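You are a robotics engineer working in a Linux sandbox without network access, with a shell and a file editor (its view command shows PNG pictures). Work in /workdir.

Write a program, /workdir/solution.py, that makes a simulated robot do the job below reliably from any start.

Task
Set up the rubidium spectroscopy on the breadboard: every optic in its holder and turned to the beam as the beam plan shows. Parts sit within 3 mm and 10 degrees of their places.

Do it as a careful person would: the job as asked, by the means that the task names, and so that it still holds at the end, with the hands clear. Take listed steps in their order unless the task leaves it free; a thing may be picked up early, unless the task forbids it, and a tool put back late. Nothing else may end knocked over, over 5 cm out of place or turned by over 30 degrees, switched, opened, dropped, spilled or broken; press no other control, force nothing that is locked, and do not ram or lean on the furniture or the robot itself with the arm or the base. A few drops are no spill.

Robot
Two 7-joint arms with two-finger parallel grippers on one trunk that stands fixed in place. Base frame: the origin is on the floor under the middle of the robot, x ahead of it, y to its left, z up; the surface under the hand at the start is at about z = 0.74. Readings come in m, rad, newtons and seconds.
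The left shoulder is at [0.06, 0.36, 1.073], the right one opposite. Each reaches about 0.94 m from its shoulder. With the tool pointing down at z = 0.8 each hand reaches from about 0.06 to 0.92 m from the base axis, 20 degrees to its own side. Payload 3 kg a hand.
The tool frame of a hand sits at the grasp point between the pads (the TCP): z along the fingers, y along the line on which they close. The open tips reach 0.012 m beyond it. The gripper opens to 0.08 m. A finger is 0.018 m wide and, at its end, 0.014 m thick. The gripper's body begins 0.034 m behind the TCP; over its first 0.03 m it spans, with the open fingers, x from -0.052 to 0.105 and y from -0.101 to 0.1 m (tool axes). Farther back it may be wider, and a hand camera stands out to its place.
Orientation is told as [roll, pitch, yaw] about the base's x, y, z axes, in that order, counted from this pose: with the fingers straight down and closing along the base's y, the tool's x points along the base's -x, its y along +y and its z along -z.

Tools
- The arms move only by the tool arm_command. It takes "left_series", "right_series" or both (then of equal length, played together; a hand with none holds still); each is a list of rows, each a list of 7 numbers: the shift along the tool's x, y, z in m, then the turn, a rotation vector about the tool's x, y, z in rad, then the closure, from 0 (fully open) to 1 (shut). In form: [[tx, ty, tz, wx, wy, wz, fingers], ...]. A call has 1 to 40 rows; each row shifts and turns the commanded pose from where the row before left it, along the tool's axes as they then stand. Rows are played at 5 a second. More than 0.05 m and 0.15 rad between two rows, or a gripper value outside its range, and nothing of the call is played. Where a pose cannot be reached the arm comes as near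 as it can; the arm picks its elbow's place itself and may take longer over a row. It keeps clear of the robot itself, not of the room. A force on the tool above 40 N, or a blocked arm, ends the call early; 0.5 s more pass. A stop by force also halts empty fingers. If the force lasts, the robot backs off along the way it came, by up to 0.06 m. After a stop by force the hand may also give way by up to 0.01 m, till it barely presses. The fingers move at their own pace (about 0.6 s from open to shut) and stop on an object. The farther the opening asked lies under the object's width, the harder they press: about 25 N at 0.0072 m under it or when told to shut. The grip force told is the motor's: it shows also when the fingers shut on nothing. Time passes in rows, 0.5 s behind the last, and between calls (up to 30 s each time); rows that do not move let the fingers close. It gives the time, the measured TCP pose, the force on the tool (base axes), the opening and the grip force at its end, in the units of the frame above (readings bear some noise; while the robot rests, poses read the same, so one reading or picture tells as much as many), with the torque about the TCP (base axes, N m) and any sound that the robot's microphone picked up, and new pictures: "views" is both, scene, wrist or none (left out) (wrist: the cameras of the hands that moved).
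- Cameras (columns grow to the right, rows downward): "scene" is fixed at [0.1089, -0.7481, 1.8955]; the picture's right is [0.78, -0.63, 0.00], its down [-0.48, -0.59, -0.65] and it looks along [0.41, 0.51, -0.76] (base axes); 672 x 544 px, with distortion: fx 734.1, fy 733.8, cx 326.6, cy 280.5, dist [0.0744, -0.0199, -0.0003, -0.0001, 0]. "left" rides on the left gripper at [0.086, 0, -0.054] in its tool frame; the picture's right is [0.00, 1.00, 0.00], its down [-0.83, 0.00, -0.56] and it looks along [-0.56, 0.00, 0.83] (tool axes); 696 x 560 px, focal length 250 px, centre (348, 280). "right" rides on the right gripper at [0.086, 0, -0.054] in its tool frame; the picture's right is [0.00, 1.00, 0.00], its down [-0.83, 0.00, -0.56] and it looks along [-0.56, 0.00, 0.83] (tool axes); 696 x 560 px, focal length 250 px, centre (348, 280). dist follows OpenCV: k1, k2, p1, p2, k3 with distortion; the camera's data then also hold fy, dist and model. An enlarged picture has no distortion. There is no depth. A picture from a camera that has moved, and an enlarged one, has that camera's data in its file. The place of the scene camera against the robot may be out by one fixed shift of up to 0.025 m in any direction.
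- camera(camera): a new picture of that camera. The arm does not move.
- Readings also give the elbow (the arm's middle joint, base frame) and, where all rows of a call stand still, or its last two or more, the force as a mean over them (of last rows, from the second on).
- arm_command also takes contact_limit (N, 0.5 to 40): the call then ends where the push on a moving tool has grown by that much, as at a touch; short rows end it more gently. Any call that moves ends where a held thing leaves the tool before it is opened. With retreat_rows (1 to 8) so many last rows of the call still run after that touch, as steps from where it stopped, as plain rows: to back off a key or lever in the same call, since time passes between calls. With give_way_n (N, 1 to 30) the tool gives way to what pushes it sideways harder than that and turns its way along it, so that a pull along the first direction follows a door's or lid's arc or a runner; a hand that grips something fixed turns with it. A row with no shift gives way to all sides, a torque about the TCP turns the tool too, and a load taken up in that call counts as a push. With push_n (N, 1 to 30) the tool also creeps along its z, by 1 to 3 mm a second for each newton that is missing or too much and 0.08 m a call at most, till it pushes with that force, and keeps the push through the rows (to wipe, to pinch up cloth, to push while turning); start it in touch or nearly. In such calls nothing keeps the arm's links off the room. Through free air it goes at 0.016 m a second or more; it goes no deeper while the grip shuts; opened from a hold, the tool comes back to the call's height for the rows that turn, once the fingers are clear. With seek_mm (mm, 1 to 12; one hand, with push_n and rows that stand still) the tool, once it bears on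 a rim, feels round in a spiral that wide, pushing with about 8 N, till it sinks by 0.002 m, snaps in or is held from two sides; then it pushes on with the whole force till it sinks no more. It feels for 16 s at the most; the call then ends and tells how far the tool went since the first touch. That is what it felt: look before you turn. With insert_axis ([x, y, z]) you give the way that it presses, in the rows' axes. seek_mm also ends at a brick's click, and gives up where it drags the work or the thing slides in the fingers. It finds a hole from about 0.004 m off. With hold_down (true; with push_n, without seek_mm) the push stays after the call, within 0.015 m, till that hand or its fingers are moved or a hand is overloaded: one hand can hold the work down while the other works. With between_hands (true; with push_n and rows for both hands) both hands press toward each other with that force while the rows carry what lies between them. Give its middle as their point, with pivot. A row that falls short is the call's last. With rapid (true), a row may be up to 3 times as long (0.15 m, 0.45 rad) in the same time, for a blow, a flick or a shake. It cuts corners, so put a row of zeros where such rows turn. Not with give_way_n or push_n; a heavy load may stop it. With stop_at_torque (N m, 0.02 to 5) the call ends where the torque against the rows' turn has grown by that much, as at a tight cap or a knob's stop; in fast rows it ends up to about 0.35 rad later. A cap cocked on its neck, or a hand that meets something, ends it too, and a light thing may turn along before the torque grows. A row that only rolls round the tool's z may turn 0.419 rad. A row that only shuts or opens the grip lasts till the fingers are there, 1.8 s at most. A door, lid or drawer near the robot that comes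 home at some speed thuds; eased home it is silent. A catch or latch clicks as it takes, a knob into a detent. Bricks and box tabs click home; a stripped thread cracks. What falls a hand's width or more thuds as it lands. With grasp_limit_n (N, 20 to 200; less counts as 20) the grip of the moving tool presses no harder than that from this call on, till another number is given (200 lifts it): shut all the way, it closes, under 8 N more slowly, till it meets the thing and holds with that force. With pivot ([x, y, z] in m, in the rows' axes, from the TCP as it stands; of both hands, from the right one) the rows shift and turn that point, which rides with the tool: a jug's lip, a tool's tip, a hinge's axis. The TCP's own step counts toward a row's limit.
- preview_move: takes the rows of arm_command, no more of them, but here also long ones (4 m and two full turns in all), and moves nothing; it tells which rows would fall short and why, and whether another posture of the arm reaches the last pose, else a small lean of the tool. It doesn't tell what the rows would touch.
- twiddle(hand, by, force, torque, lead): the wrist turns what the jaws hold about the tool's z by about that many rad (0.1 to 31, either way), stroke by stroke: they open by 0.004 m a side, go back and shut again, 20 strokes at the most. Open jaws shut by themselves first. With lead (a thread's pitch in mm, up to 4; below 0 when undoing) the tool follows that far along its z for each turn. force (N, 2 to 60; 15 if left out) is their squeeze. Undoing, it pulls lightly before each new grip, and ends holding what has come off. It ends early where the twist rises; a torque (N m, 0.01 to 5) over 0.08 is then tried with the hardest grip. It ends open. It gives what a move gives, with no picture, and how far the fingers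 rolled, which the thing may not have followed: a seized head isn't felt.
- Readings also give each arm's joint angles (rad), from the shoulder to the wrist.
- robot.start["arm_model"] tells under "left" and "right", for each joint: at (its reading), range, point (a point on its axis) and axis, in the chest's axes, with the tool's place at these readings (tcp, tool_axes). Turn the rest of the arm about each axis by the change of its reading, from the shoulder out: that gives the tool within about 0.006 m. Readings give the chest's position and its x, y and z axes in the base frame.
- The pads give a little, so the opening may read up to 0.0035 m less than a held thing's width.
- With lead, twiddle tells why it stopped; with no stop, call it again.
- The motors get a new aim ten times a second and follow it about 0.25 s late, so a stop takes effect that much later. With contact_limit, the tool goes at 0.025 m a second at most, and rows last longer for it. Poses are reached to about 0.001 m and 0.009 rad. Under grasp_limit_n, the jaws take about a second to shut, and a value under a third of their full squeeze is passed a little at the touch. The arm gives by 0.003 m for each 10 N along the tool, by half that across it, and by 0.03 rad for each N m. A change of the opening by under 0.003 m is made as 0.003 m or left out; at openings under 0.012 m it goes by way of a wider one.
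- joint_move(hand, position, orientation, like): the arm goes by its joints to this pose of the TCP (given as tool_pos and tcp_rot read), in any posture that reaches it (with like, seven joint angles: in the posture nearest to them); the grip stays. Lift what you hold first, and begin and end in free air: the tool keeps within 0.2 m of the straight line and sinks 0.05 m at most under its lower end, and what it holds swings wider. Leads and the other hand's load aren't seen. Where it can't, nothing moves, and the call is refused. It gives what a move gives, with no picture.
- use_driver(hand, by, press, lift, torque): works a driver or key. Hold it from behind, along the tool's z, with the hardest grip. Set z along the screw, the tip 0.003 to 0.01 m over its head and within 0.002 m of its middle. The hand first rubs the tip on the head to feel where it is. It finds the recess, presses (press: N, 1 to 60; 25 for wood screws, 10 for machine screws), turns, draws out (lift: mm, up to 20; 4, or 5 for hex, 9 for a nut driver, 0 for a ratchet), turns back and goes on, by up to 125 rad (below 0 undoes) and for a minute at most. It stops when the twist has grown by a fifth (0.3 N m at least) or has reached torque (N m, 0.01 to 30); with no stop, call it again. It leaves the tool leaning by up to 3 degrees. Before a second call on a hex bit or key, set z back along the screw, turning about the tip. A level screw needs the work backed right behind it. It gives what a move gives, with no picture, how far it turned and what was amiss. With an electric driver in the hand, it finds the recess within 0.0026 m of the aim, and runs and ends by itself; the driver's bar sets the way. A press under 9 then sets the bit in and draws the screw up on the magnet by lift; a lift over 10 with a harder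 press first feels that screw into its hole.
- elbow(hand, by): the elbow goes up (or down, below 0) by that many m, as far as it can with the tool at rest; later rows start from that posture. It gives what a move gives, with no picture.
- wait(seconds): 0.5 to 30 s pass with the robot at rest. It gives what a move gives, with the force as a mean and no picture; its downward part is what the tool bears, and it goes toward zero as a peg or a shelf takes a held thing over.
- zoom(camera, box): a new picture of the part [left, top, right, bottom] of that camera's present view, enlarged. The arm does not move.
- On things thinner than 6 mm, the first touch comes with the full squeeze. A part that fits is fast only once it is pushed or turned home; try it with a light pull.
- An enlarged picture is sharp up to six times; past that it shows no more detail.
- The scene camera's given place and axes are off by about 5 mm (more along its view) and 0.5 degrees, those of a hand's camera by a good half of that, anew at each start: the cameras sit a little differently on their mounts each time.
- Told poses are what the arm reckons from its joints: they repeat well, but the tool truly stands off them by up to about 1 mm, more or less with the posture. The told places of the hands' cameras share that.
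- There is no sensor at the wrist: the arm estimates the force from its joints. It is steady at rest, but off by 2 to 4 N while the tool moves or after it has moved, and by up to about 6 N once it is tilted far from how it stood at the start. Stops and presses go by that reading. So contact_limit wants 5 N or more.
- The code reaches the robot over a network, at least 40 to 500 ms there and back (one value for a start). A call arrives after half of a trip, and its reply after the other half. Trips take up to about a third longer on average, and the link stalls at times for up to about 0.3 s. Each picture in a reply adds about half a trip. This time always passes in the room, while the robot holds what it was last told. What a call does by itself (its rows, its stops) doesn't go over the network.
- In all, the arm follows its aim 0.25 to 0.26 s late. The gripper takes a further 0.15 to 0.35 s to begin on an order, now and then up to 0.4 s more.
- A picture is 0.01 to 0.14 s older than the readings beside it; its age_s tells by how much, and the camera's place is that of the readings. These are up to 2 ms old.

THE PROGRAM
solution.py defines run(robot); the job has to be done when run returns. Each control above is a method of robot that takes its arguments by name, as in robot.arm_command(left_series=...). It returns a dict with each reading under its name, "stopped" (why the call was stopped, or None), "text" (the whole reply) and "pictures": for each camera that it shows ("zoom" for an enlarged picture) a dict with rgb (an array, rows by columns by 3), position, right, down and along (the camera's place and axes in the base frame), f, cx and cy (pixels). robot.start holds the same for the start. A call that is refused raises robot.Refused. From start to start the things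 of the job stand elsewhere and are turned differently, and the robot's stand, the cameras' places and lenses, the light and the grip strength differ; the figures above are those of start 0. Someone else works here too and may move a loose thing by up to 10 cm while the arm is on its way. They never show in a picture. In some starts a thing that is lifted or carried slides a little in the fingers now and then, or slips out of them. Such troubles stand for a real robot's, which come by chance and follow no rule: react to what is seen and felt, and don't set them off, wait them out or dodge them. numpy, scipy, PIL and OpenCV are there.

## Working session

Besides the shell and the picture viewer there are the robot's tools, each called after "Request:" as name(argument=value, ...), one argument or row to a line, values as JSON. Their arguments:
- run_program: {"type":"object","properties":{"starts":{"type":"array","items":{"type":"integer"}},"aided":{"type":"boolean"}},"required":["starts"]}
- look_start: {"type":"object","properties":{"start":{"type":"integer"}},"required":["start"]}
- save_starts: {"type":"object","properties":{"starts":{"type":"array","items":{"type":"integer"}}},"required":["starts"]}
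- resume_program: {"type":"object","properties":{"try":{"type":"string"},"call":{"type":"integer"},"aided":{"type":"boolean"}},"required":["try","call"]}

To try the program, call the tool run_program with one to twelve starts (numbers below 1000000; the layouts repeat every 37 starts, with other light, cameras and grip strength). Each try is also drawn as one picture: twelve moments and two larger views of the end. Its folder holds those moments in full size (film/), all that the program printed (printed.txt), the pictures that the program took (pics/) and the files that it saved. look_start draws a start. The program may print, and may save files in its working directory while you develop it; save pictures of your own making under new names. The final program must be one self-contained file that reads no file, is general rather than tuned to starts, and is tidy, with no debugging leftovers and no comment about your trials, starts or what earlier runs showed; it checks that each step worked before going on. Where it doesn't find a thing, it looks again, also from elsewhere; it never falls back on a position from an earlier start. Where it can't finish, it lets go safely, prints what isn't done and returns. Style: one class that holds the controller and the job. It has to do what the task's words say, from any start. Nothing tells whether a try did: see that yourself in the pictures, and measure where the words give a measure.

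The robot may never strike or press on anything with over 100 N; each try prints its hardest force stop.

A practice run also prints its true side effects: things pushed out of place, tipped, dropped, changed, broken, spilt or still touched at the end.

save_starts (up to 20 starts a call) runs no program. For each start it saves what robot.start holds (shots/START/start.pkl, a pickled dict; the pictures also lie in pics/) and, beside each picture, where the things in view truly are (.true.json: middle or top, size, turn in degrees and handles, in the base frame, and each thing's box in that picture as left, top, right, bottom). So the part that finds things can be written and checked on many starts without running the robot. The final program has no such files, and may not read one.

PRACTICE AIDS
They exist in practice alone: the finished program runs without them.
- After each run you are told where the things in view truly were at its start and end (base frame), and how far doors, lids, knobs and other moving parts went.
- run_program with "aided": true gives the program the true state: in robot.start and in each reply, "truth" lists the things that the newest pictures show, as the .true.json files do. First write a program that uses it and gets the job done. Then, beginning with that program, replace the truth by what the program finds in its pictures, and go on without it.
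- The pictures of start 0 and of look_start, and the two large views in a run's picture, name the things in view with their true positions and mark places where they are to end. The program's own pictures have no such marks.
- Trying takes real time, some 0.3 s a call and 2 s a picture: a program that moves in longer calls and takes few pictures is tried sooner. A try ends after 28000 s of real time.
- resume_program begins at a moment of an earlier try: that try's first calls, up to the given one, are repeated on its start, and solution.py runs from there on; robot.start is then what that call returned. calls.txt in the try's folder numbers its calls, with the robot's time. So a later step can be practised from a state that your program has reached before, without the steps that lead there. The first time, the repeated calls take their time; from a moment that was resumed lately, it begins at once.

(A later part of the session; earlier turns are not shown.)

```bash
cd /workdir && cat src/a_geometry.py src/b_models.py
```

```text
"""Sets up the rubidium spectroscopy on the breadboard.

The hand cameras find the board, the stands, the cards and the fourteen optics by matching solid models to the
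pictures. Each optic is then measured from close by, taken with a grasp that clears its neighbours, measured again in
the fingers, lowered into its holder and checked. Lengths are in metres unless a table says millimetres.
"""
from functools import lru_cache
from itertools import product
from types import SimpleNamespace as Record

import cv2
import numpy as np
from scipy.ndimage import maximum_filter
from scipy.optimize import least_squares, linear_sum_assignment
from scipy.spatial import ConvexHull
from scipy.spatial.transform import Rotation

MM = 0.001
X, Y, Z = np.eye(3)


# ---------------------------------------------------------------- poses and solids

def length(vectors):
    return np.linalg.norm(vectors, axis=-1)


def unit(vectors):
    return vectors / np.maximum(length(vectors), 1e-12)[..., None]


def turn(vectors):
    """Rotation matrices from rotation vectors."""
    vectors = np.asarray(vectors, float)
    return Rotation.from_rotvec(vectors.reshape(-1, 3)).as_matrix().reshape(*vectors.shape, 3)


def turn_of(matrices):
    return Rotation.from_matrix(matrices.reshape(-1, 3, 3)).as_rotvec().reshape(matrices.shape[:-1])


def about(axis, degrees):
    return turn(np.radians(degrees)[..., None] * axis)


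def swing(start, end):
    """The least rotation that takes one direction to another."""
    axis = np.cross(start, end)
    if length(axis) < 1e-6:
        axis = np.cross(start, [0.36, 0.48, 0.8])
    return turn(unit(axis) * np.arctan2(length(np.cross(start, end)), start @ end))


def frame(position=(0, 0, 0), axes=np.eye(3)):
    position = np.asarray(position, float)
    pose = np.zeros(np.broadcast_shapes(position.shape[:-1], axes.shape[:-2]) + (4, 4))
    pose[..., :3, :3], pose[..., :3, 3], pose[..., 3, 3] = axes, position, 1
    return pose


def place(pose):
    return pose[..., :3, 3]


def axes_of(pose):
    return pose[..., :3, :3]


def inverse(pose):
    back = np.swapaxes(axes_of(pose), -1, -2)
    return frame(-(back @ place(pose)[..., None])[..., 0], back)


def carry(pose, points):
    """Points moved by a pose, or by each of several poses."""
    shift = place(pose) if pose.ndim == 2 or np.ndim(points) == 1 else place(pose)[..., None, :]
    return points @ np.swapaxes(axes_of(pose), -1, -2) + shift


def nudged(pose, change, pivot):
    """A pose shifted by change[:3] and turned by change[3:] about a pivot."""
    return frame(pivot + change[..., :3], turn(change[..., 3:])) @ frame(-pivot) @ pose


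def nearest(things, other, count):
    return sorted(things, key=lambda thing: length(place(thing.pose) - place(other.pose)))[:count]


def evenly(weights, count):
    """Indices spread over a list in proportion to its weights."""
    total = np.cumsum(weights + 1e-15)
    return np.searchsorted(total, (np.arange(count) + 0.5) / count * total[-1])


def solid(corners, tone):
    """A convex solid, from its corners in millimetres, with samples of its edges and of its skin."""
    hull = ConvexHull(np.asarray(corners, float) * MM)
    corners, normals = hull.points, hull.equations[:, :3]
    edges = []
    for face, triangle in enumerate(hull.simplices):
        for side, other in enumerate(hull.neighbors[face]):
            if other > face and normals[face] @ normals[other] < 0.9999:
                a, b = corners[np.delete(triangle, side)]
                count = int(np.clip(np.ceil(length(b - a) / 0.003), 1, 40))
                rest = [*unit(b - a), *normals[face], *normals[other], length(b - a) / count]
                edges += [[*(a + (b - a) * (step + 0.5) / count), *rest] for step in range(count)]
    triangles = corners[hull.simplices]
    count = int(np.clip(hull.area / 0.003 ** 2, 12, 1000))
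    faces = evenly(length(np.cross(triangles[:, 1] - triangles[:, 0], triangles[:, 2] - triangles[:, 0])), count)
    blend = np.random.default_rng(0).dirichlet(np.ones(3), count)
    skin = np.c_[np.einsum('ni,nij->nj', blend, triangles[faces]), normals[faces], np.full(count, hull.area / count)]
    planes = hull.equations[np.unique(hull.equations.round(5) + 0.0, axis=0, return_index=True)[1]]
    return Record(corners=corners, planes=planes, edges=np.array(edges), skin=skin, volume=hull.volume, tone=tone)


def box(centre, size, tone, chamfer=0.0):
    signs = np.array(list(product((-1, 1), repeat=3)))
    halves = np.array(size) / 2 - chamfer * (1 - np.eye(3)[:3 if chamfer else 1])
    return solid(np.concatenate([signs * half for half in halves]) + centre, tone)


def rod(centre, axis, diameter, span, tone, sides=24):
    angles = (np.arange(sides) + 0.5) * 2 * np.pi / sides
    rim = (np.outer(np.cos(angles), np.roll(axis, 1)) + np.outer(np.sin(angles), np.roll(axis, 2))) * diameter / 2
    return solid(np.concatenate([rim + axis * span / 2, rim - axis * span / 2]) + centre, tone)


def shape(*solids):
    """Several solids as one rigid body; centre is that of its mass, head that of its first solid."""
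    most = max(len(s.planes) for s in solids)
    corners = np.concatenate([s.corners for s in solids])
    centre = np.average([s.corners.mean(0) for s in solids], 0, [s.volume for s in solids])
    return Record(solids=solids, corners=corners, centre=centre, head=solids[0].corners.mean(0),
                  radius=length(corners - centre).max(),
                  planes=np.array([np.resize(s.planes, (most, 4)) for s in solids]),
                  tones=np.array([s.tone for s in solids]),
                  edges=np.concatenate([s.edges for s in solids]),
                  edge_owner=np.concatenate([np.full(len(s.edges), k) for k, s in enumerate(solids)]),
                  skin=np.concatenate([s.skin for s in solids]),
                  skin_owner=np.concatenate([np.full(len(s.skin), k) for k, s in enumerate(solids)]))


def hidden(body, points, owners, eye):
    """Which points of a body are hidden from the eye by its other solids."""
    start = body.planes[..., :3] @ points.T + body.planes[..., 3:]
    end = (body.planes[..., :3] @ eye + body.planes[..., 3])[..., None]
    with np.errstate(divide='ignore', invalid='ignore'):
        at = start / (start - end)
    enter = np.where(start > 0, np.where(end > 0, 1, at), 0).max(1)
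    leave = np.where((start <= 0) & (end > 0), at, 1).min(1)
    blocked = (leave - enter > 2e-3) & (body.tones != 'glass')[:, None]
    blocked[owners, np.arange(len(points))] = False
    return blocked.any(0)


def outline(body, eye, most=300):
    """The visible edges of a body: points, the directions across them, and which of them are silhouettes."""
    edges = body.edges
    ray = eye - edges[:, :3]
    first, second = (ray * edges[:, 6:9]).sum(1) > 0, (ray * edges[:, 9:12]).sum(1) > 0
    rim = first != second
    crease = first & second & ((edges[:, 6:9] * edges[:, 9:12]).sum(1) < 0.8)
    keep = np.flatnonzero(rim | crease)
    if len(keep) > 1:
        keep = keep[np.unique(evenly(edges[keep, 12] * length(np.cross(edges[keep, 3:6], unit(ray[keep]))), most))]
    keep = keep[~hidden(body, edges[keep, :3], body.edge_owner[keep], eye)]
    across = unit(np.cross(edges[keep, 3:6], ray[keep]))
    across *= np.sign((across * (edges[keep, 6:9] + edges[keep, 9:12])).sum(1))[:, None]
    return edges[keep, :3], across, rim[keep]


# ---------------------------------------------------------------- the things on the bench (millimetres)

POST = rod((0, 0, 19), Z, 12.6, 38, 'steel')


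def ring(tone, diameter, *more):
    return shape(rod((0, 0, 57), Y, diameter, 12, tone, 32), rod((0, 0, 57), Y, 24, 12.6, 'steel'), POST, *more)


def cradle(x, y, axis_height, floor):
    """The two forks and end stops that carry the cell."""
    solids = []
    for side in (-1, 1):
        for shift, size, top in (((0, 27), (34, 8), -12.5), ((-15, 27), (4, 8), -0.5), ((15, 27), (4, 8), -0.5),
                                 ((0, 37.5), (16, 3), -6.5)):
            height = axis_height + top - floor
            solids.append(box((x + shift[0], y + side * shift[1], floor + height / 2), (*size, height), 'silver'))
    return solids


# An optic's frame: origin under its post, z up, its front towards -y. The cell lies along x.
SHAPES = {
    'collimator': shape(box((0, 0, 55), (30, 14, 34), 'red', 1.8), rod((0, -17.4, 57), Y, 16, 20.8, 'brass'),
                        rod((0, 12.4, 57), Y, 7.5, 10.8, 'steel', 8), POST),
    'iris': ring('silver', 38, rod((0, 0, 57), Y, 9, 13, 'black', 12), rod((0, 0, 80), Z, 3.5, 8, 'steel', 8)),
    'mirror': shape(box((0, 3.9, 57), (38, 10, 38), 'black', 1.8), box((0, -5.7, 57), (36, 6.6, 36), 'black', 1.3),
                    rod((0, -9.4, 57), Y, 29, 1, 'steel'),
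                    *[rod((-s, 20.4, 57 + s), Y, 12.5, 7.4, 'steel', 10) for s in (-12, 12)],
                    *[rod((-s, 13, 57 + s), Y, 5, 8, 'brass', 8) for s in (-12, 12)], POST),
    'dump': shape(rod((0, 4, 57.3), Y, 22, 24, 'grey'), rod((0, -10, 57.3), Y, 21.6, 3.6, 'steel'),
                  *[rod((0, y, 57.3), Y, 27, 2, 'grey') for y in (1, 6, 11)],
                  box((0, 0, 43), (12, 12, 10), 'grey'), POST),
    'blue waveplate': ring('blue', 37.4),
    'yellow waveplate': ring('yellow', 37.4),
    'lens': ring('green', 37.6),
    'cube': shape(box((0, 0, 42), (34, 34, 8), 'teal', 1.8), box((0, 0, 56.3), (20, 20, 20.6), 'glass'),
                  solid([[s + t, s - t, z] for s in (-9.6, 9.6) for t in (-1, 1) for z in (66.2, 66.8)], 'black'),
                  POST),
    'cell': shape(*[rod((x, 0, 0), X, 25, 14.4, 'copper') for x in (-27.2, 27.2)],
                  rod((0, 0, 0), X, 24.6, 40, 'glass')),
    'filter': shape(box((0, 0, 56), (36, 10, 36), 'purple', 1.8), box((0, 0, 56), (24, 10.6, 24), 'black'), POST),
    'photodiode': shape(box((0, 4, 58.3), (32, 24, 40.6), 'orange', 2.8), rod((0, -12.2, 57), Y, 22, 8.6, 'steel'),
                        rod((0, 6, 84), Z, 9.4, 11, 'steel', 12), POST),
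}
ROUND_HEADS = ('iris', 'blue waveplate', 'yellow waveplate', 'lens', 'dump')
TWO_WAYS = ('iris', 'blue waveplate', 'yellow waveplate', 'lens', 'cube', 'cell', 'filter')

# The beam plan in the leaflet's order: optic, place on the board (x away from the robot, y left), turn in degrees.
PLAN = (('collimator', 95, 0, 180), ('iris', 95, 115, 0), ('mirror', 95, 185, -45), ('dump', 55, 65, -90),
        ('mirror', 0, 185, 45), ('blue waveplate', 0, 125, 0), ('cube', 0, 65, 90), ('cell', 0, -8, 90),
        ('yellow waveplate', 0, -80, 0), ('filter', 0, -130, 0), ('mirror', 0, -185, 180),
        ('mirror', -78, 65, 45), ('lens', -78, -20, 0), ('photodiode', -78, -105, 180))
BEAM_LINES = (((95, 0), (95, 185)), ((95, 185), (0, 185)), ((0, 185), (0, -185)),
              ((55, 65), (-78, 65)), ((-78, 65), (-78, -105)))
HOLES = np.array([[(i - 4.5) * 25, (j - 8.5) * 25, 0] for i in range(10) for j in range(18)
                  if not (i in (0, 9) and j in (0, 17))]) * MM

TABLE_TOP, BOARD_TOP = 0.740, 0.753
TABLE = shape(box((145, 0, -23), (700, 1220, 20), 'table'))
BOARD = shape(box((0, 0, -6.5), (260, 450, 13), 'board'), *cradle(0, -8, 63, 0),
              *[rod((x, y, z / 2), Z, diameter, z, 'black', 16) for kind, x, y, _ in PLAN if kind != 'cell'
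                for diameter, z in ((25, 30), (31, 5))])
SOCKETS = {1: [*product((-114, -38, 38), (-36, 36)), (114, 36)], -1: [*product((-114, -38, 38), (-36, 36))]}
STANDS = {side: shape(box((0, 0, 5.5), (290, 132, 11), 'white'), *(cradle(110, 0, 31, 11) if side < 0 else ()),
                      *[rod((x, y, 21), Z, 22, 20, 'silver', 16) for x, y in SOCKETS[side]]) for side in SOCKETS}
SEATS = {'holder': shape(rod((0, 0, 9), Z, 25, 30, 'black'), rod((0, 0, -3.5), Z, 31, 5, 'black')),
         'socket': shape(rod((0, 0, 10), Z, 22, 20, 'silver')),
         'cradle': shape(*[solid(one.corners[:, [1, 0, 2]] / MM, one.tone) for one in cradle(0, 0, 0, -63)])}
CARD = shape(solid([(x, y, z) for x, z in ((0, 0), (140, 265), (188, 0)) for y in (-210, 210)], 'card'))
# Flattens a card onto the lower part of its front face.
CARD_FACE = np.array([[0, 0, 0.21, 0], [0, 1, 0, 0], [0, 0, 0.4, 0], [0, 0, 0, 1]])

# Colours against the board's grey: log brightness, log red over green, log blue over green.
TONES = {'red': (-0.8, 0.87, 0.0), 'orange': (-0.6, 0.53, -0.55), 'copper': (-0.5, 0.38, -0.3),
         'brass': (-0.6, 0.18, -0.45), 'yellow': (-0.4, 0.14, -0.9), 'green': (-0.7, -0.64, -0.4),
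         'teal': (-0.3, -0.62, 0.05), 'blue': (-0.5, -0.38, 0.66), 'purple': (-0.6, 0.34, 0.66),
         'black': (-1.35, -0.02, 0.08), 'grey': (-0.7, -0.02, 0.06), 'steel': (-0.7, -0.05, 0.12),
         'silver': (0.0, -0.03, 0.06), 'table': (-0.03, -0.21, 0.19), 'board': (0.1, 0.0, 0.0),
         'white': (0.35, -0.01, -0.02), 'card': (0.3, 0.03, -0.02)}
```

```bash
cd /workdir && cat src/c_vision.py
```

```text
# ---------------------------------------------------------------- pictures

def project(view, points):
    """Pixels and depths of base-frame points in a view."""
    local = (points - place(view.pose)) @ axes_of(view.pose)
    depth = np.maximum(local[..., 2], 1e-3)
    return local[..., :2] / depth[..., None] * view.f + view.centre, depth


def sample(image, pixels, border=0.0):
    flat = pixels.reshape(-1, 2).astype(np.float32)
    grid = np.resize(flat, (len(flat) // 1024 + 1, 1024, 2))
    values = cv2.remap(image, grid, None, cv2.INTER_LINEAR, borderValue=(border,) * 4)
    return values.reshape(-1, *image.shape[2:])[:len(flat)].reshape(pixels.shape[:-1] + image.shape[2:])


def blur(image, sigma):
    return cv2.GaussianBlur(image, (0, 0), sigma)


def paint(canvas, view, pose, solids, value):
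    """Draws solids into a canvas of the view's size."""
    for one in solids:
        pixels, depth = project(view, carry(pose, one.corners))
        if depth.min() < 0.01:
            pixels, depth = project(view, carry(pose, np.r_[one.corners, one.edges[:, :3], one.skin[:, :3]]))
        if (depth >= 0.01).sum() > 2:
            cv2.fillConvexPoly(canvas, cv2.convexHull(pixels[depth >= 0.01].round().astype(np.int32)), value)


def develop(picture, mount, blockers):
    """A view from a picture; blockers are the poses and solids of the hand that hides some of it."""
    left, _, right = np.linalg.svd(np.array([picture['right'], picture['down'], picture['along']]).T)
    told = frame(picture['position'], left @ right)
    rgb = picture['rgb'].astype(np.float32)
    view = Record(told=told, pose=told @ mount, f=picture['f'], centre=np.array([picture['cx'], picture['cy']]) - 0.5,
                  log=blur(np.log(rgb + 14), 0.9), shade=None)
    covered = np.zeros(rgb.shape[:2], np.uint8)
    for pose, solids in blockers:
        paint(covered, view, pose, solids, 1)
    view.open = 1 - cv2.dilate(covered, np.ones((int(view.f / 20),) * 2, np.uint8))
    return view


def shades(view):
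    red, green, blue = cv2.split(view.log)
    return np.dstack([(red + green + blue) / 3, red - green, blue - green])


def likeness(shade, tone):
    """How well each pixel agrees with a colour, from 0 to 1."""
    bright, *chroma = TONES[tone]
    strength = np.hypot(*chroma)
    way = np.array(chroma) / strength if strength > 0.25 else np.array([-0.5, 0.87])
    spreads = {'steel': 0.6, 'black': 0.35, 'grey': 0.3, 'silver': 0.35}.get(tone, 0.55), \
        0.11 + 0.2 * strength, 0.06 + 0.1 * strength
    basis = np.array([[1, 0, 0], [0, *way], [0, -way[1], way[0]]]) / np.array(spreads)[:, None]
    apart = cv2.transform(shade, np.c_[basis, -basis @ TONES[tone]])
    if tone == 'black':
        apart[..., 0] = np.maximum(apart[..., 0], 0)
    return np.exp(-0.5 * cv2.transform(apart * apart, np.ones((1, 3))))


def explain(view, fixtures):
    """Works out a view's colours and where it shows nothing but the bare table, board, stands or cards."""
    floors = ('table', 'board', 'white', 'card')
    label = np.full(view.open.shape, len(floors) + 1, np.uint8)
    for thing in fixtures:
        plate, face = thing.body.solids[0], CARD_FACE
        if thing.body is not CARD:
            face = frame(Z * plate.corners[:, 2].max()) @ np.diag([1, 1, 0, 1])
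        paint(label, view, thing.pose, [plate], 0)
        paint(label, view, thing.pose @ face, [plate], 1 + floors.index(plate.tone))
    for thing in fixtures:
        paint(label, view, thing.pose, thing.body.solids[1:], 0)
    view.clear = cv2.erode(view.open * (label > 0), np.ones((3, 3), np.uint8))
    label[label > len(floors)] = 0
    view.bare = cv2.erode(view.open * (label > 0), np.ones((3, 3), np.uint8))
    apart = shades(view) - np.array([(0, 0, 0)] + [TONES[floor] for floor in floors], np.float32)[label]
    seen = apart[::4, ::4][(view.bare * (label < 4))[::4, ::4] > 0]
    light = np.median(seen, 0) if len(seen) > 20 else np.median(apart[::4, ::4], (0, 1))
    view.shade = shades(view) - light
    apart -= light
    small, local = apart[::4, ::4], np.zeros_like(apart[::4, ::4])
    for _ in range(3):
        weight = view.bare[::4, ::4] / (1 + (((small - local) / np.float32([0.25, 0.06, 0.07])) ** 2).sum(2)) ** 2
        for floor in range(1, len(floors) + 1):
            own = (label[::4, ::4] == floor)
            share = (weight * own).astype(np.float32)
            sigma = view.f / 50
            local[own] = (blur(small * share[..., None], sigma) / (blur(share, sigma) + 0.003)[..., None])[own]
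    apart -= np.repeat(np.repeat(local, 4, 0), 4, 1)[:len(label), :label.shape[1]]
    apart /= np.float32([0.28, 0.06, 0.07])
    view.plain = np.exp(-0.5 * cv2.transform(apart * apart, np.ones((1, 3))))


def evidence(view, kind, others):
    """Maps of how far each pixel speaks for each of an optic's colours, with the other optics masked out."""
    clear = view.clear.copy()
    for other in others:
        paint(clear, view, other.pose, other.body.solids, 0)
    clear = cv2.erode(clear, np.ones((2, 2), np.uint8)).astype(np.float32)
    bare, maps = clear * view.bare, []
    for tone in palette(kind):
        like, vivid = likeness(view.shade, tone), np.hypot(*TONES[tone][1:]) > 0.3 and tone != 'brass'
        maps.append(bare * (like - view.plain - 0.05 * float(vivid)) / (like + view.plain + 0.1))
    return Record(pose=view.pose, f=view.f, centre=view.centre, log=view.log, open=view.open, clear=clear, bare=bare,
                  maps=np.array(maps))


def shows(view, point, margin=0.015):
    """Is a point in the picture, with some room round it, and not behind the hand?"""
    pixels, depth = project(view, point + margin * np.r_[[[0, 0, 0]], axes_of(view.pose).T[:2], -axes_of(view.pose).T[:2]])
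    return depth[0] > 0.03 and sample(view.open, pixels).sum() >= 4


def best_views(views, point, most=6):
    near = [view for view in views if shows(view, point)]
    return sorted(near, key=lambda view: length(place(view.pose) - point) / view.f)[:most]


# ---------------------------------------------------------------- matching models to pictures

SIGHTS = unit(np.array([[np.cos(2.4 * k), np.sin(2.4 * k), np.tan(np.arcsin((k + 0.5) / 100 - 1))] for k in range(200)]))


def palette(kind):
    return sorted(set(SHAPES[kind].tones) - {'glass'})


@lru_cache(None)
def aspects(kind):
    """An optic's visible skin and outline as seen along each of SIGHTS."""
    body, table = SHAPES[kind], []
    skin, owner = (rows[body.tones[body.skin_owner] != 'glass'] for rows in (body.skin, body.skin_owner))
    for sight in SIGHTS:
        eye = body.centre + 0.25 * sight
        area = skin[:, 6] * np.maximum((skin[:, 3:6] * unit(eye - skin[:, :3])).sum(1), 0)
        front = area > 0
        area[front] *= ~hidden(body, skin[front, :3], owner[front], eye)
        spots = evenly(area, 60)
        points, across, rim = outline(body, eye, 200)
        edges = evenly(rim + 0.3, 60)
        table.append((skin[spots, :3], np.searchsorted(palette(kind), body.tones[owner[spots]]), area.sum(),
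                      points[edges], across[edges]))
    spots, tones, area, points, across = map(np.array, zip(*table))
    return Record(spots=spots, tones=tones, area=area / area.mean(), points=points, across=across)


@lru_cache(None)
def resting_ways(kind):
    """The poses, other than upright, in which an optic can lie on a flat top, with its head over the origin."""
    body = SHAPES[kind]
    hull = ConvexHull(body.corners)
    gaps = -(hull.equations[:, :3] @ body.centre + hull.equations[:, 3])
    feet = body.centre + hull.equations[:, :3] * gaps[:, None]
    stable = np.flatnonzero((feet @ hull.equations[:, :3].T + hull.equations[:, 3]).max(1) < 1e-5)
    downs, ways = [] if kind == 'cell' else [-Z], []
    for face in stable[np.argsort(gaps[stable])]:
        down = hull.equations[face, :3]
        twins = [down, down * (-1, -1, 1)] if kind in TWO_WAYS else [down]
        if all(twin @ other < 0.85 for twin in twins for other in downs):
            downs.append(down)
            ways.append(frame(Z * (gaps[face] - down @ (body.head - body.centre)), swing(down, -Z)) @ frame(-body.head))
    return np.array(ways[:1 if kind == 'cell' else 6])


def rate(kind, poses, clues, reach, excuse=0.7):
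    """How well an optic in each pose agrees with the pictures' colours and edges; what can't be seen is excused."""
    seen, total, weight = aspects(kind), np.zeros(len(poses)), 0.0
    for clue in clues:
        eye = carry(inverse(poses), place(clue.pose)) - SHAPES[kind].centre
        sight = (eye @ SIGHTS.T).argmax(1)
        size = np.array(clue.open.shape[::-1])
        pixels = project(clue, carry(poses, seen.spots[sight]))[0].round().astype(int).clip(0, size - 1)
        column, row = np.moveaxis(pixels, -1, 0)
        inside = (row > 0) & (column > 0) & (row < size[1] - 1) & (column < size[0] - 1)
        colour = (clue.maps[seen.tones[sight], row, column] * inside).mean(1) * np.sqrt(seen.area[sight])
        inner, outer = (project(clue, carry(poses, seen.points[sight] + side * reach * seen.across[sight]))[0]
                        for side in (-1, 1))
        step = ((sample(clue.log, inner) - sample(clue.log, outer)) ** 2).sum(2)
        clear = sample(clue.clear, inner) * sample(clue.open, outer)
        edge = (clear * (step / (step + 0.08) - 0.3)).mean(1) / 0.7
        unseen = 1 - (clear + clue.bare[row, column] * inside).mean(1) / 2
        sharpness = min(clue.f / length(eye).mean(), 1500.0)
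        total = total + sharpness * (colour + edge) / 2
        weight = weight + sharpness * (1 - excuse * unseen)
    return total / (weight + 500)


def edges_near(view, pixels, normals, spread):
    """How far the picture's edges lie from the pixels along their normals, and how sure that is."""
    reach = int(np.ceil(2.5 * np.median(spread))) + 2
    steps = np.arange(-reach, reach + 1.0)
    profile = sample(view.log, pixels[:, None] + normals[:, None] * steps[:, None], np.nan)
    slope = np.nan_to_num(length(profile[:, 2:] - profile[:, :-2]))
    before, here, after = slope[:, :-2], slope[:, 1:-1], slope[:, 2:]
    peak = (here > before) & (here >= after)
    at = steps[2:-2] + peak * 0.5 * (before - after) / np.minimum(before - 2 * here + after, -1e-6)
    weight = peak * here ** 2 / (here ** 2 + 0.15 ** 2) * np.exp(-0.5 * (at / spread[:, None]) ** 2)
    total = weight.sum(1)
    return (weight * at).sum(1) / (total + 1e-9), total / (total + 0.3) * sample(view.open, pixels)


def refine(body, pose, views, slack, scales=(2, 2, 1.2, 1.2, 0.7, 0.7, 0.4, 0.4), axes=np.eye(3)):
    """Pulls a body's outline onto the edges in the views. Slack: how far it may shift and turn along the axes."""
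    change, pivot, fitted, support = np.zeros(6), carry(pose, body.centre), pose, 0.0
    spring = np.kron(np.eye(2), axes) / np.array(slack)
    for scale in scales:
        stiffness = spring @ spring.T
        pull, trust = -stiffness @ change, []
        for view in views:
            points, across, rim = outline(body, carry(inverse(fitted), place(view.pose)))
            if not len(points):
                continue
            points, across = carry(fitted, points), across @ axes_of(fitted).T
            pixels, depth = project(view, points)
            stride = (project(view, points + across * 1e-4)[0] - pixels) / 1e-4
            offset, sure = edges_near(view, pixels, unit(stride), np.clip(scale * MM * view.f / depth, 0.8, 25))
            sure *= depth > 0.02
            trust.append(sure[sample(view.open, pixels) > 0])
            lever = np.c_[across, np.cross(points - pivot - change[:3], across)]
            weight = sure * np.where(rim, 0.2, 0.1) / (scale * MM + depth / view.f) ** 2
            stiffness += lever.T @ (lever * weight[:, None])
            pull += lever.T @ (weight * offset / np.maximum(length(stride), 1))
        change += 1.3 * np.linalg.solve(stiffness, pull)
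        fitted, trust = nudged(pose, change, pivot), np.concatenate([[0.0], *trust])
        support = trust.mean()
    return fitted, support


def grid_over(xs, ys, z):
    return np.stack(np.broadcast_arrays(xs[:, None], ys, z), -1)


def top_view(views, images, points, least=0.5):
    """The mean of the views' images at the given points."""
    total = count = 0.0
    for view, image in zip(views, images):
        pixels = project(view, points)[0]
        seen = sample(view.open, pixels)
        total, count = total + sample(image, pixels) * seen, count + seen
    return (total / (count + least)).astype(np.float32)


def best_match(picture, points, stencil, turns):
    """The place and turn at which a stencil (x, y and weight of each of its points) best matches a top view."""
    cell, found = length(points[1, 0] - points[0, 0]), []
    half = int(length(stencil[:, :2]).max() / cell) + 1
    for degrees in turns:
        kernel = np.zeros((2 * half + 1,) * 2, np.float32)
        cells = (stencil[:, :2] @ about(Z, degrees)[:2, :2].T / cell).round().astype(int) + half
        np.add.at(kernel, tuple(cells.T), stencil[:, 2] / np.abs(stencil[:, 2]).sum())
        match = cv2.filter2D(picture, -1, kernel, borderType=cv2.BORDER_CONSTANT)
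        found.append((match.max(), degrees, np.unravel_index(match.argmax(), match.shape)))
    score, degrees, index = max(found)
    return frame(points[index], about(Z, degrees)), score


def find_board(views):
    """The board's pose, from the red beam lines drawn on it."""
    points = grid_over(np.arange(0.25, 1.1, 0.002), np.arange(-0.6, 0.6, 0.002), BOARD_TOP)
    redness = [np.clip(view.log[..., 0] - view.log[..., 1:].max(2), 0, 0.4) for view in views]
    red = top_view(views, redness, points)
    lines = np.concatenate([np.linspace(a, b, int(length(np.subtract(a, b)))) for a, b in BEAM_LINES]) * MM
    return best_match(blur(red, 1.5) - blur(red, 5), points, np.c_[lines, np.ones(len(lines))], range(-20, 21))


def find_holes(view, board, reach):
    """The board's threaded holes that a view shows clearly, with their pixels; reach is in millimetres."""
    pixels, depth = project(view, carry(board, HOLES))
    steep = np.abs(unit(carry(board, HOLES) - place(view.pose))[:, 2])
    clear = (sample(cv2.erode(view.open, np.ones((31, 31), np.uint8), borderValue=0), pixels) > 0)
    half, inner = 2 * reach + 16, 2 * reach
    steps = np.arange(-half, half + 1) * MM / 2
    circle = length(np.moveaxis(np.mgrid[-15:16, -15:16], 0, -1)).round() == 14
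    grey, found = view.log.mean(2), []
    for hole in HOLES[clear & (view.f / depth * steep > 500)]:
        patch = sample(grey, project(view, carry(board, hole + grid_over(steps, steps, 0.0)))[0])
        dark = blur(patch, 6) - blur(patch, 2.4)
        i, j = np.add(np.unravel_index(dark[16:-16, 16:-16].argmax(), (2 * inner + 1,) * 2), 16)
        if max(abs(i - half), abs(j - half)) < inner and dark[i, j] > 0.08 \
                and patch[i - 15:i + 16, j - 15:j + 16][circle].std() < 0.11:
            fine = [0.5 * (a - c) / (a - 2 * b + c) for a, b, c in (dark[i - 1:i + 2, j], dark[i, j - 1:j + 2])]
            spot = hole + np.r_[np.add(fine, (i, j)) - half, 0] * MM / 2
            found.append([*hole, *project(view, carry(board, spot))[0]])
    return np.array(found).reshape(-1, 5)


def calibrate(views, board):
    """Corrects the board's pose and the cameras' mounts until the holes agree in all views."""
    def unpack(values):
        mounts = {side: frame(six[:3], turn(six[3:])) for side, six in ((1, values[:6]), (-1, values[6:12]))}
        for view in views:
            view.pose = view.told @ mounts[view.side]
        return board @ frame([*values[12:14], 0], turn(Z * values[14])), mounts

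    def misses(values):
        pose, rows = unpack(values)[0], []
        for view, holes in sightings:
            pixels, depth = project(view, carry(pose, holes[:, :3]))
            rows.append(((pixels - holes[:, 3:]) * depth[:, None] / view.f / MM).ravel())
        return np.concatenate(rows + [values[:12] / 0.008])

    values = np.zeros(15)
    for reach in (11, 7, 4):
        pose = unpack(values)[0]
        sightings = [(view, find_holes(view, pose, reach)) for view in views]
        values = least_squares(misses, values, loss='soft_l1', f_scale=0.3, x_scale=0.001).x
    agreeing = (length(misses(values)[:-12].reshape(-1, 2)) < 1).sum()
    return *unpack(values), agreeing


def outline_stencil(inside, outside):
    """A stencil that is positive in one rectangle and negative in the rest of another (x0, x1, y0, y1)."""
    x, y = np.mgrid[outside[0]:outside[1]:0.002, outside[2]:outside[3]:0.002].reshape(2, -1)
    within = (x > inside[0]) & (x < inside[1]) & (y > inside[2]) & (y < inside[3])
    return np.c_[x, y, np.where(within, 1 / within.sum(), -1 / (~within).sum())]


def find_furniture(views, board):
    """The stands beside the board and the cards behind it."""
    table = Record(body=TABLE, pose=board)
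    for view in views:
        explain(view, [table, Record(body=BOARD, pose=board)])
    whiteness = [np.clip((view.shade[..., 1] + 0.16) / 0.1, 0, 1) * np.clip(view.shade[..., 0] / 0.4 + 1, 0, 1)
                 for view in views]
    found = []
    for side in (1, -1):
        searches = ((STANDS[side], 0.011, (-0.3, 0.25), (0.23, 0.6), (-0.145, 0.145, -0.066, 0.066),
                     (-0.16, 0.16, -0.081, 0.081), range(-40, 41, 2)),
                    (CARD, 0.0, (0.14, 0.5), (-0.1, 0.6), (0, 0.03, -0.21, 0.21),
                     (-0.02, 0.03, -0.23, 0.23), range(-20, 21, 2)))
        for body, height, xs, ys, inside, outside, turns in searches:
            points = place(board) * (1, 1, 0) + grid_over(np.arange(*xs, 0.003), np.sort(side * np.arange(*ys, 0.003)),
                                                          TABLE_TOP + height)
            pose, score = best_match(top_view(views, whiteness, points, 0.01), points,
                                     outline_stencil(inside, outside), turns)
            pose, _ = refine(body, frame(-Z * height) @ pose, views, (0.02, 0.02, 1e-4, 1e-3, 1e-3, 0.1),
                             (4, 4, 3, 3, 2, 2, 1, 1))
            found.append(Record(body=body, pose=pose, side=side, score=score))
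    return found


def top_under(things, points, first_only=False):
    """The height of the highest solid under each point; with first_only, of the plates alone."""
    heights = np.full(len(points), TABLE_TOP)
    for thing in things:
        local = carry(inverse(thing.pose), points)
        for one in thing.body.solids[:1 if first_only else None]:
            low, high = one.corners.min(0), one.corners.max(0)
            over = ((local[:, :2] > low[:2]) & (local[:, :2] < high[:2])).all(1)
            heights[over] = np.maximum(heights[over], thing.pose[2, 3] + high[2])
    return heights


def peaks(score, count):
    found = np.argwhere((score == maximum_filter(score, 7)) & (score > 0.04))
    return found[np.argsort(-score[tuple(found.T)])[:count]]


def hot_spots(kind, clues, xs, ys, count, cards):
    """The places before the cards where the pictures show most of an optic's head, or of a colourless one's post."""
    tone = 'steel' if kind == 'iris' else SHAPES[kind].tones[0]
    images = [blur(np.maximum(clue.maps[palette(kind).index(tone)], 0), clue.f / 70) for clue in clues]
    levels = np.arange(0.752, 0.815, 0.012)
    volume = np.array([top_view(clues, images, grid_over(xs, ys, z), 1.0) * (above(cards, grid_over(xs, ys, z)) > 0)
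                       for z in levels])
    spots = [(xs[i], ys[j], levels[volume[:, i, j].argmax()]) for i, j in peaks(volume.max(0), count)]
    if kind == 'iris':
        spots += [(xs[i], ys[j], 0.8) for i, j in peaks(np.sort(volume, 0)[1:4].mean(0), count)]
    return np.array(spots).reshape(-1, 3)


def improve(kind, pose, clues, spread, reach):
    """A random search for a better pose near the given one."""
    random, spread = np.random.default_rng(0), np.array(spread)
    for shrink in (1, 0.8, 0.6, 0.4):
        changes = random.normal(size=(120, 6)) * spread * shrink
        pivot = carry(pose, SHAPES[kind].centre)
        scores = rate(kind, nudged(pose, changes, pivot), clues, reach)
        pose = nudged(pose, changes[np.argsort(-scores)[:6]].mean(0), pivot)
    return pose


def unrolled(kind, pose):
    """The pose itself; for the cell, whose roll means nothing, the pose with its z on top."""
    if kind != 'cell':
        return pose
    side = unit(np.cross(Z, pose[:3, 0]))
    return frame(place(pose), np.c_[pose[:3, 0], side, np.cross(pose[:3, 0], side)])


def rolled(kind, pose, degrees):
    """An optic turned about the axis of its head."""
    return pose @ frame(SHAPES[kind].head, about(Y, degrees)) @ frame(-SHAPES[kind].head)


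def settle(kind, pose, clues):
    """The best fit near a pose, as a sighting with its score and the share of its outline that edges support."""
    upright = kind != 'cell' and pose[2, 2] > 0.995
    slack = (0.005, 0.005, 0.001, 0.01, 0.01, 0.3) if upright else (0.005, 0.005, 0.005, 0.2, 0.2, 0.3)
    pose, support = refine(SHAPES[kind], pose, clues, slack)
    if kind in ROUND_HEADS and not upright:
        poses = rolled(kind, pose, np.arange(0, 360, 3))
        pose, support = refine(SHAPES[kind], poses[rate(kind, poses, clues, 0.0013, 0).argmax()], clues, slack)
    pose = unrolled(kind, pose)
    return Record(kind=kind, body=SHAPES[kind], pose=pose, support=support,
                  score=rate(kind, pose[None], clues, 0.0013)[0])


def sunk_in(body, pose, things):
    """The share of a body's skin that lies well inside other things, or under the table."""
    points = carry(pose, body.skin[::3, :3])
    inside = points[:, 2] < TABLE_TOP - 0.003
    for thing in things:
        if length(carry(thing.pose, thing.body.centre) - carry(pose, body.centre)) < body.radius + thing.body.radius:
            planes = thing.body.planes
            inside |= ((planes[..., :3] @ carry(inverse(thing.pose), points).T + planes[..., 3:]).max(1) < -0.002).any(0)
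    return inside.mean()


def afloat(body, pose, things):
    """How far a body is from resting on the table or on any of the things."""
    points = carry(pose, body.skin[::2, :3])
    return max((points[:, 2] - top_under(things, points)).min(), 0)


def usual_poses(kind, spot, plates, seats, steps):
    """Groups of poses of an optic with its head near a spot, standing, seated or lying, each with its spread."""
    body, groups = SHAPES[kind], []
    points = spot + grid_over(steps, steps, 0.0).reshape(-1, 3)
    points[:, 2] = top_under(plates, points, True)
    turns = frame(axes=about(Z, np.arange(0, 360, 20)))
    for height in np.unique(points[:, 2].round(4)):
        level = frame(np.c_[points[:, :2], np.full(len(points), height)])
        if kind != 'cell' and spot[2] > 0.77:
            groups.append((level[:, None] @ turns @ frame(-body.head * (1, 1, 0)), (0.002, 0.002, 0, 0, 0, 0.15)))
    for seat in seats:
        near = length((place(seat.pose) - spot)[:2]) < 0.015 + length(body.head[:2])
        if near and (seat.kind == 'cell') == (kind == 'cell'):
            groups.append((seat.pose @ turns, (0.0005, 0.0005, 0, 0, 0, 0.15)))
    if spot[2] < 0.795:
        groups += [(frame(points[::2])[:, None] @ turns @ way, (0.003, 0.003, 0.003, 0.12, 0.12, 0.15))
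                   for way in resting_ways(kind)]
    return groups


def odd_poses(kind, spot, steps):
    """Poses of an optic that has fallen and leans on something, with its head near a spot."""
    turns = frame(axes=Rotation.random(400, random_state=0).as_matrix()) @ frame(-SHAPES[kind].head)
    return [(frame(spot + shift) @ turns, (0.003, 0.003, 0.003, 0.18, 0.18, 0.18))
            for shift in product(0.7 * steps[::2], repeat=3)]


def guesses_among(kind, groups, clues):
    """The likeliest pose of each group, and the likeliest that is turned otherwise."""
    found = []
    for poses, spread in groups:
        poses = poses.reshape(-1, 4, 4)
        scores = rate(kind, poses, clues, 0.003)
        apart = length(turn_of(axes_of(poses) @ axes_of(poses[scores.argmax()]).T)) > 1
        found += [Record(score=scores[index], pose=poses[index], spread=spread)
                  for index in (scores.argmax(), np.where(apart, scores, -1).argmax())]
    return found


def best_sighting(kind, spots, clues, things, poses_at):
    """The best fit that can be had from the poses near any of the spots; its pose is None if there is none."""
    body, best, steps = SHAPES[kind], Record(score=0.1, pose=None), np.arange(-8, 9, 4) * MM
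    for tries in (8, 4):
        guesses = [guess for spot in spots if best_views(clues, spot)
                   for guess in guesses_among(kind, poses_at(spot, steps), best_views(clues, spot, 5))]
        guesses.sort(key=lambda guess: -guess.score)
        for guess in guesses[:tries]:
            near = best_views(clues, carry(guess.pose, body.head))
            if guess.score > 0.5 * guesses[0].score and near:
                sighting = settle(kind, improve(kind, guess.pose, near, guess.spread, 0.002), near)
                sighting.score -= 2 * sunk_in(body, sighting.pose, things) + 15 * afloat(body, sighting.pose, things)
                best = max(best, sighting, key=lambda one: one.score)
        if best.pose is None:
            break
        spots, steps = [carry(best.pose, body.head)], steps / 2
    return best


def search(kind, spots, clues, fixtures, others, seats, strict):
    """The best sighting of an optic near any of the spots, or None; unless strict, also a faint or a leaning one."""
    plates, things = [thing for thing in fixtures if thing.body is not CARD], [*fixtures, *others]
    best = best_sighting(kind, spots, clues, things, lambda spot, steps: usual_poses(kind, spot, plates, seats, steps))
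    faint = best.score < 0.33
    if (not strict) if faint else best.pose[2, 2] < 0.99:
        spots = spots[:4] if faint else [carry(best.pose, best.body.head)]
        odd = best_sighting(kind, spots, clues, things, lambda spot, steps: odd_poses(kind, spot, steps))
        if odd.score > max(best.score + 0.03, 0.25):
            return odd
    return best if best.score > (0.33 if strict else 0.2) else None
```

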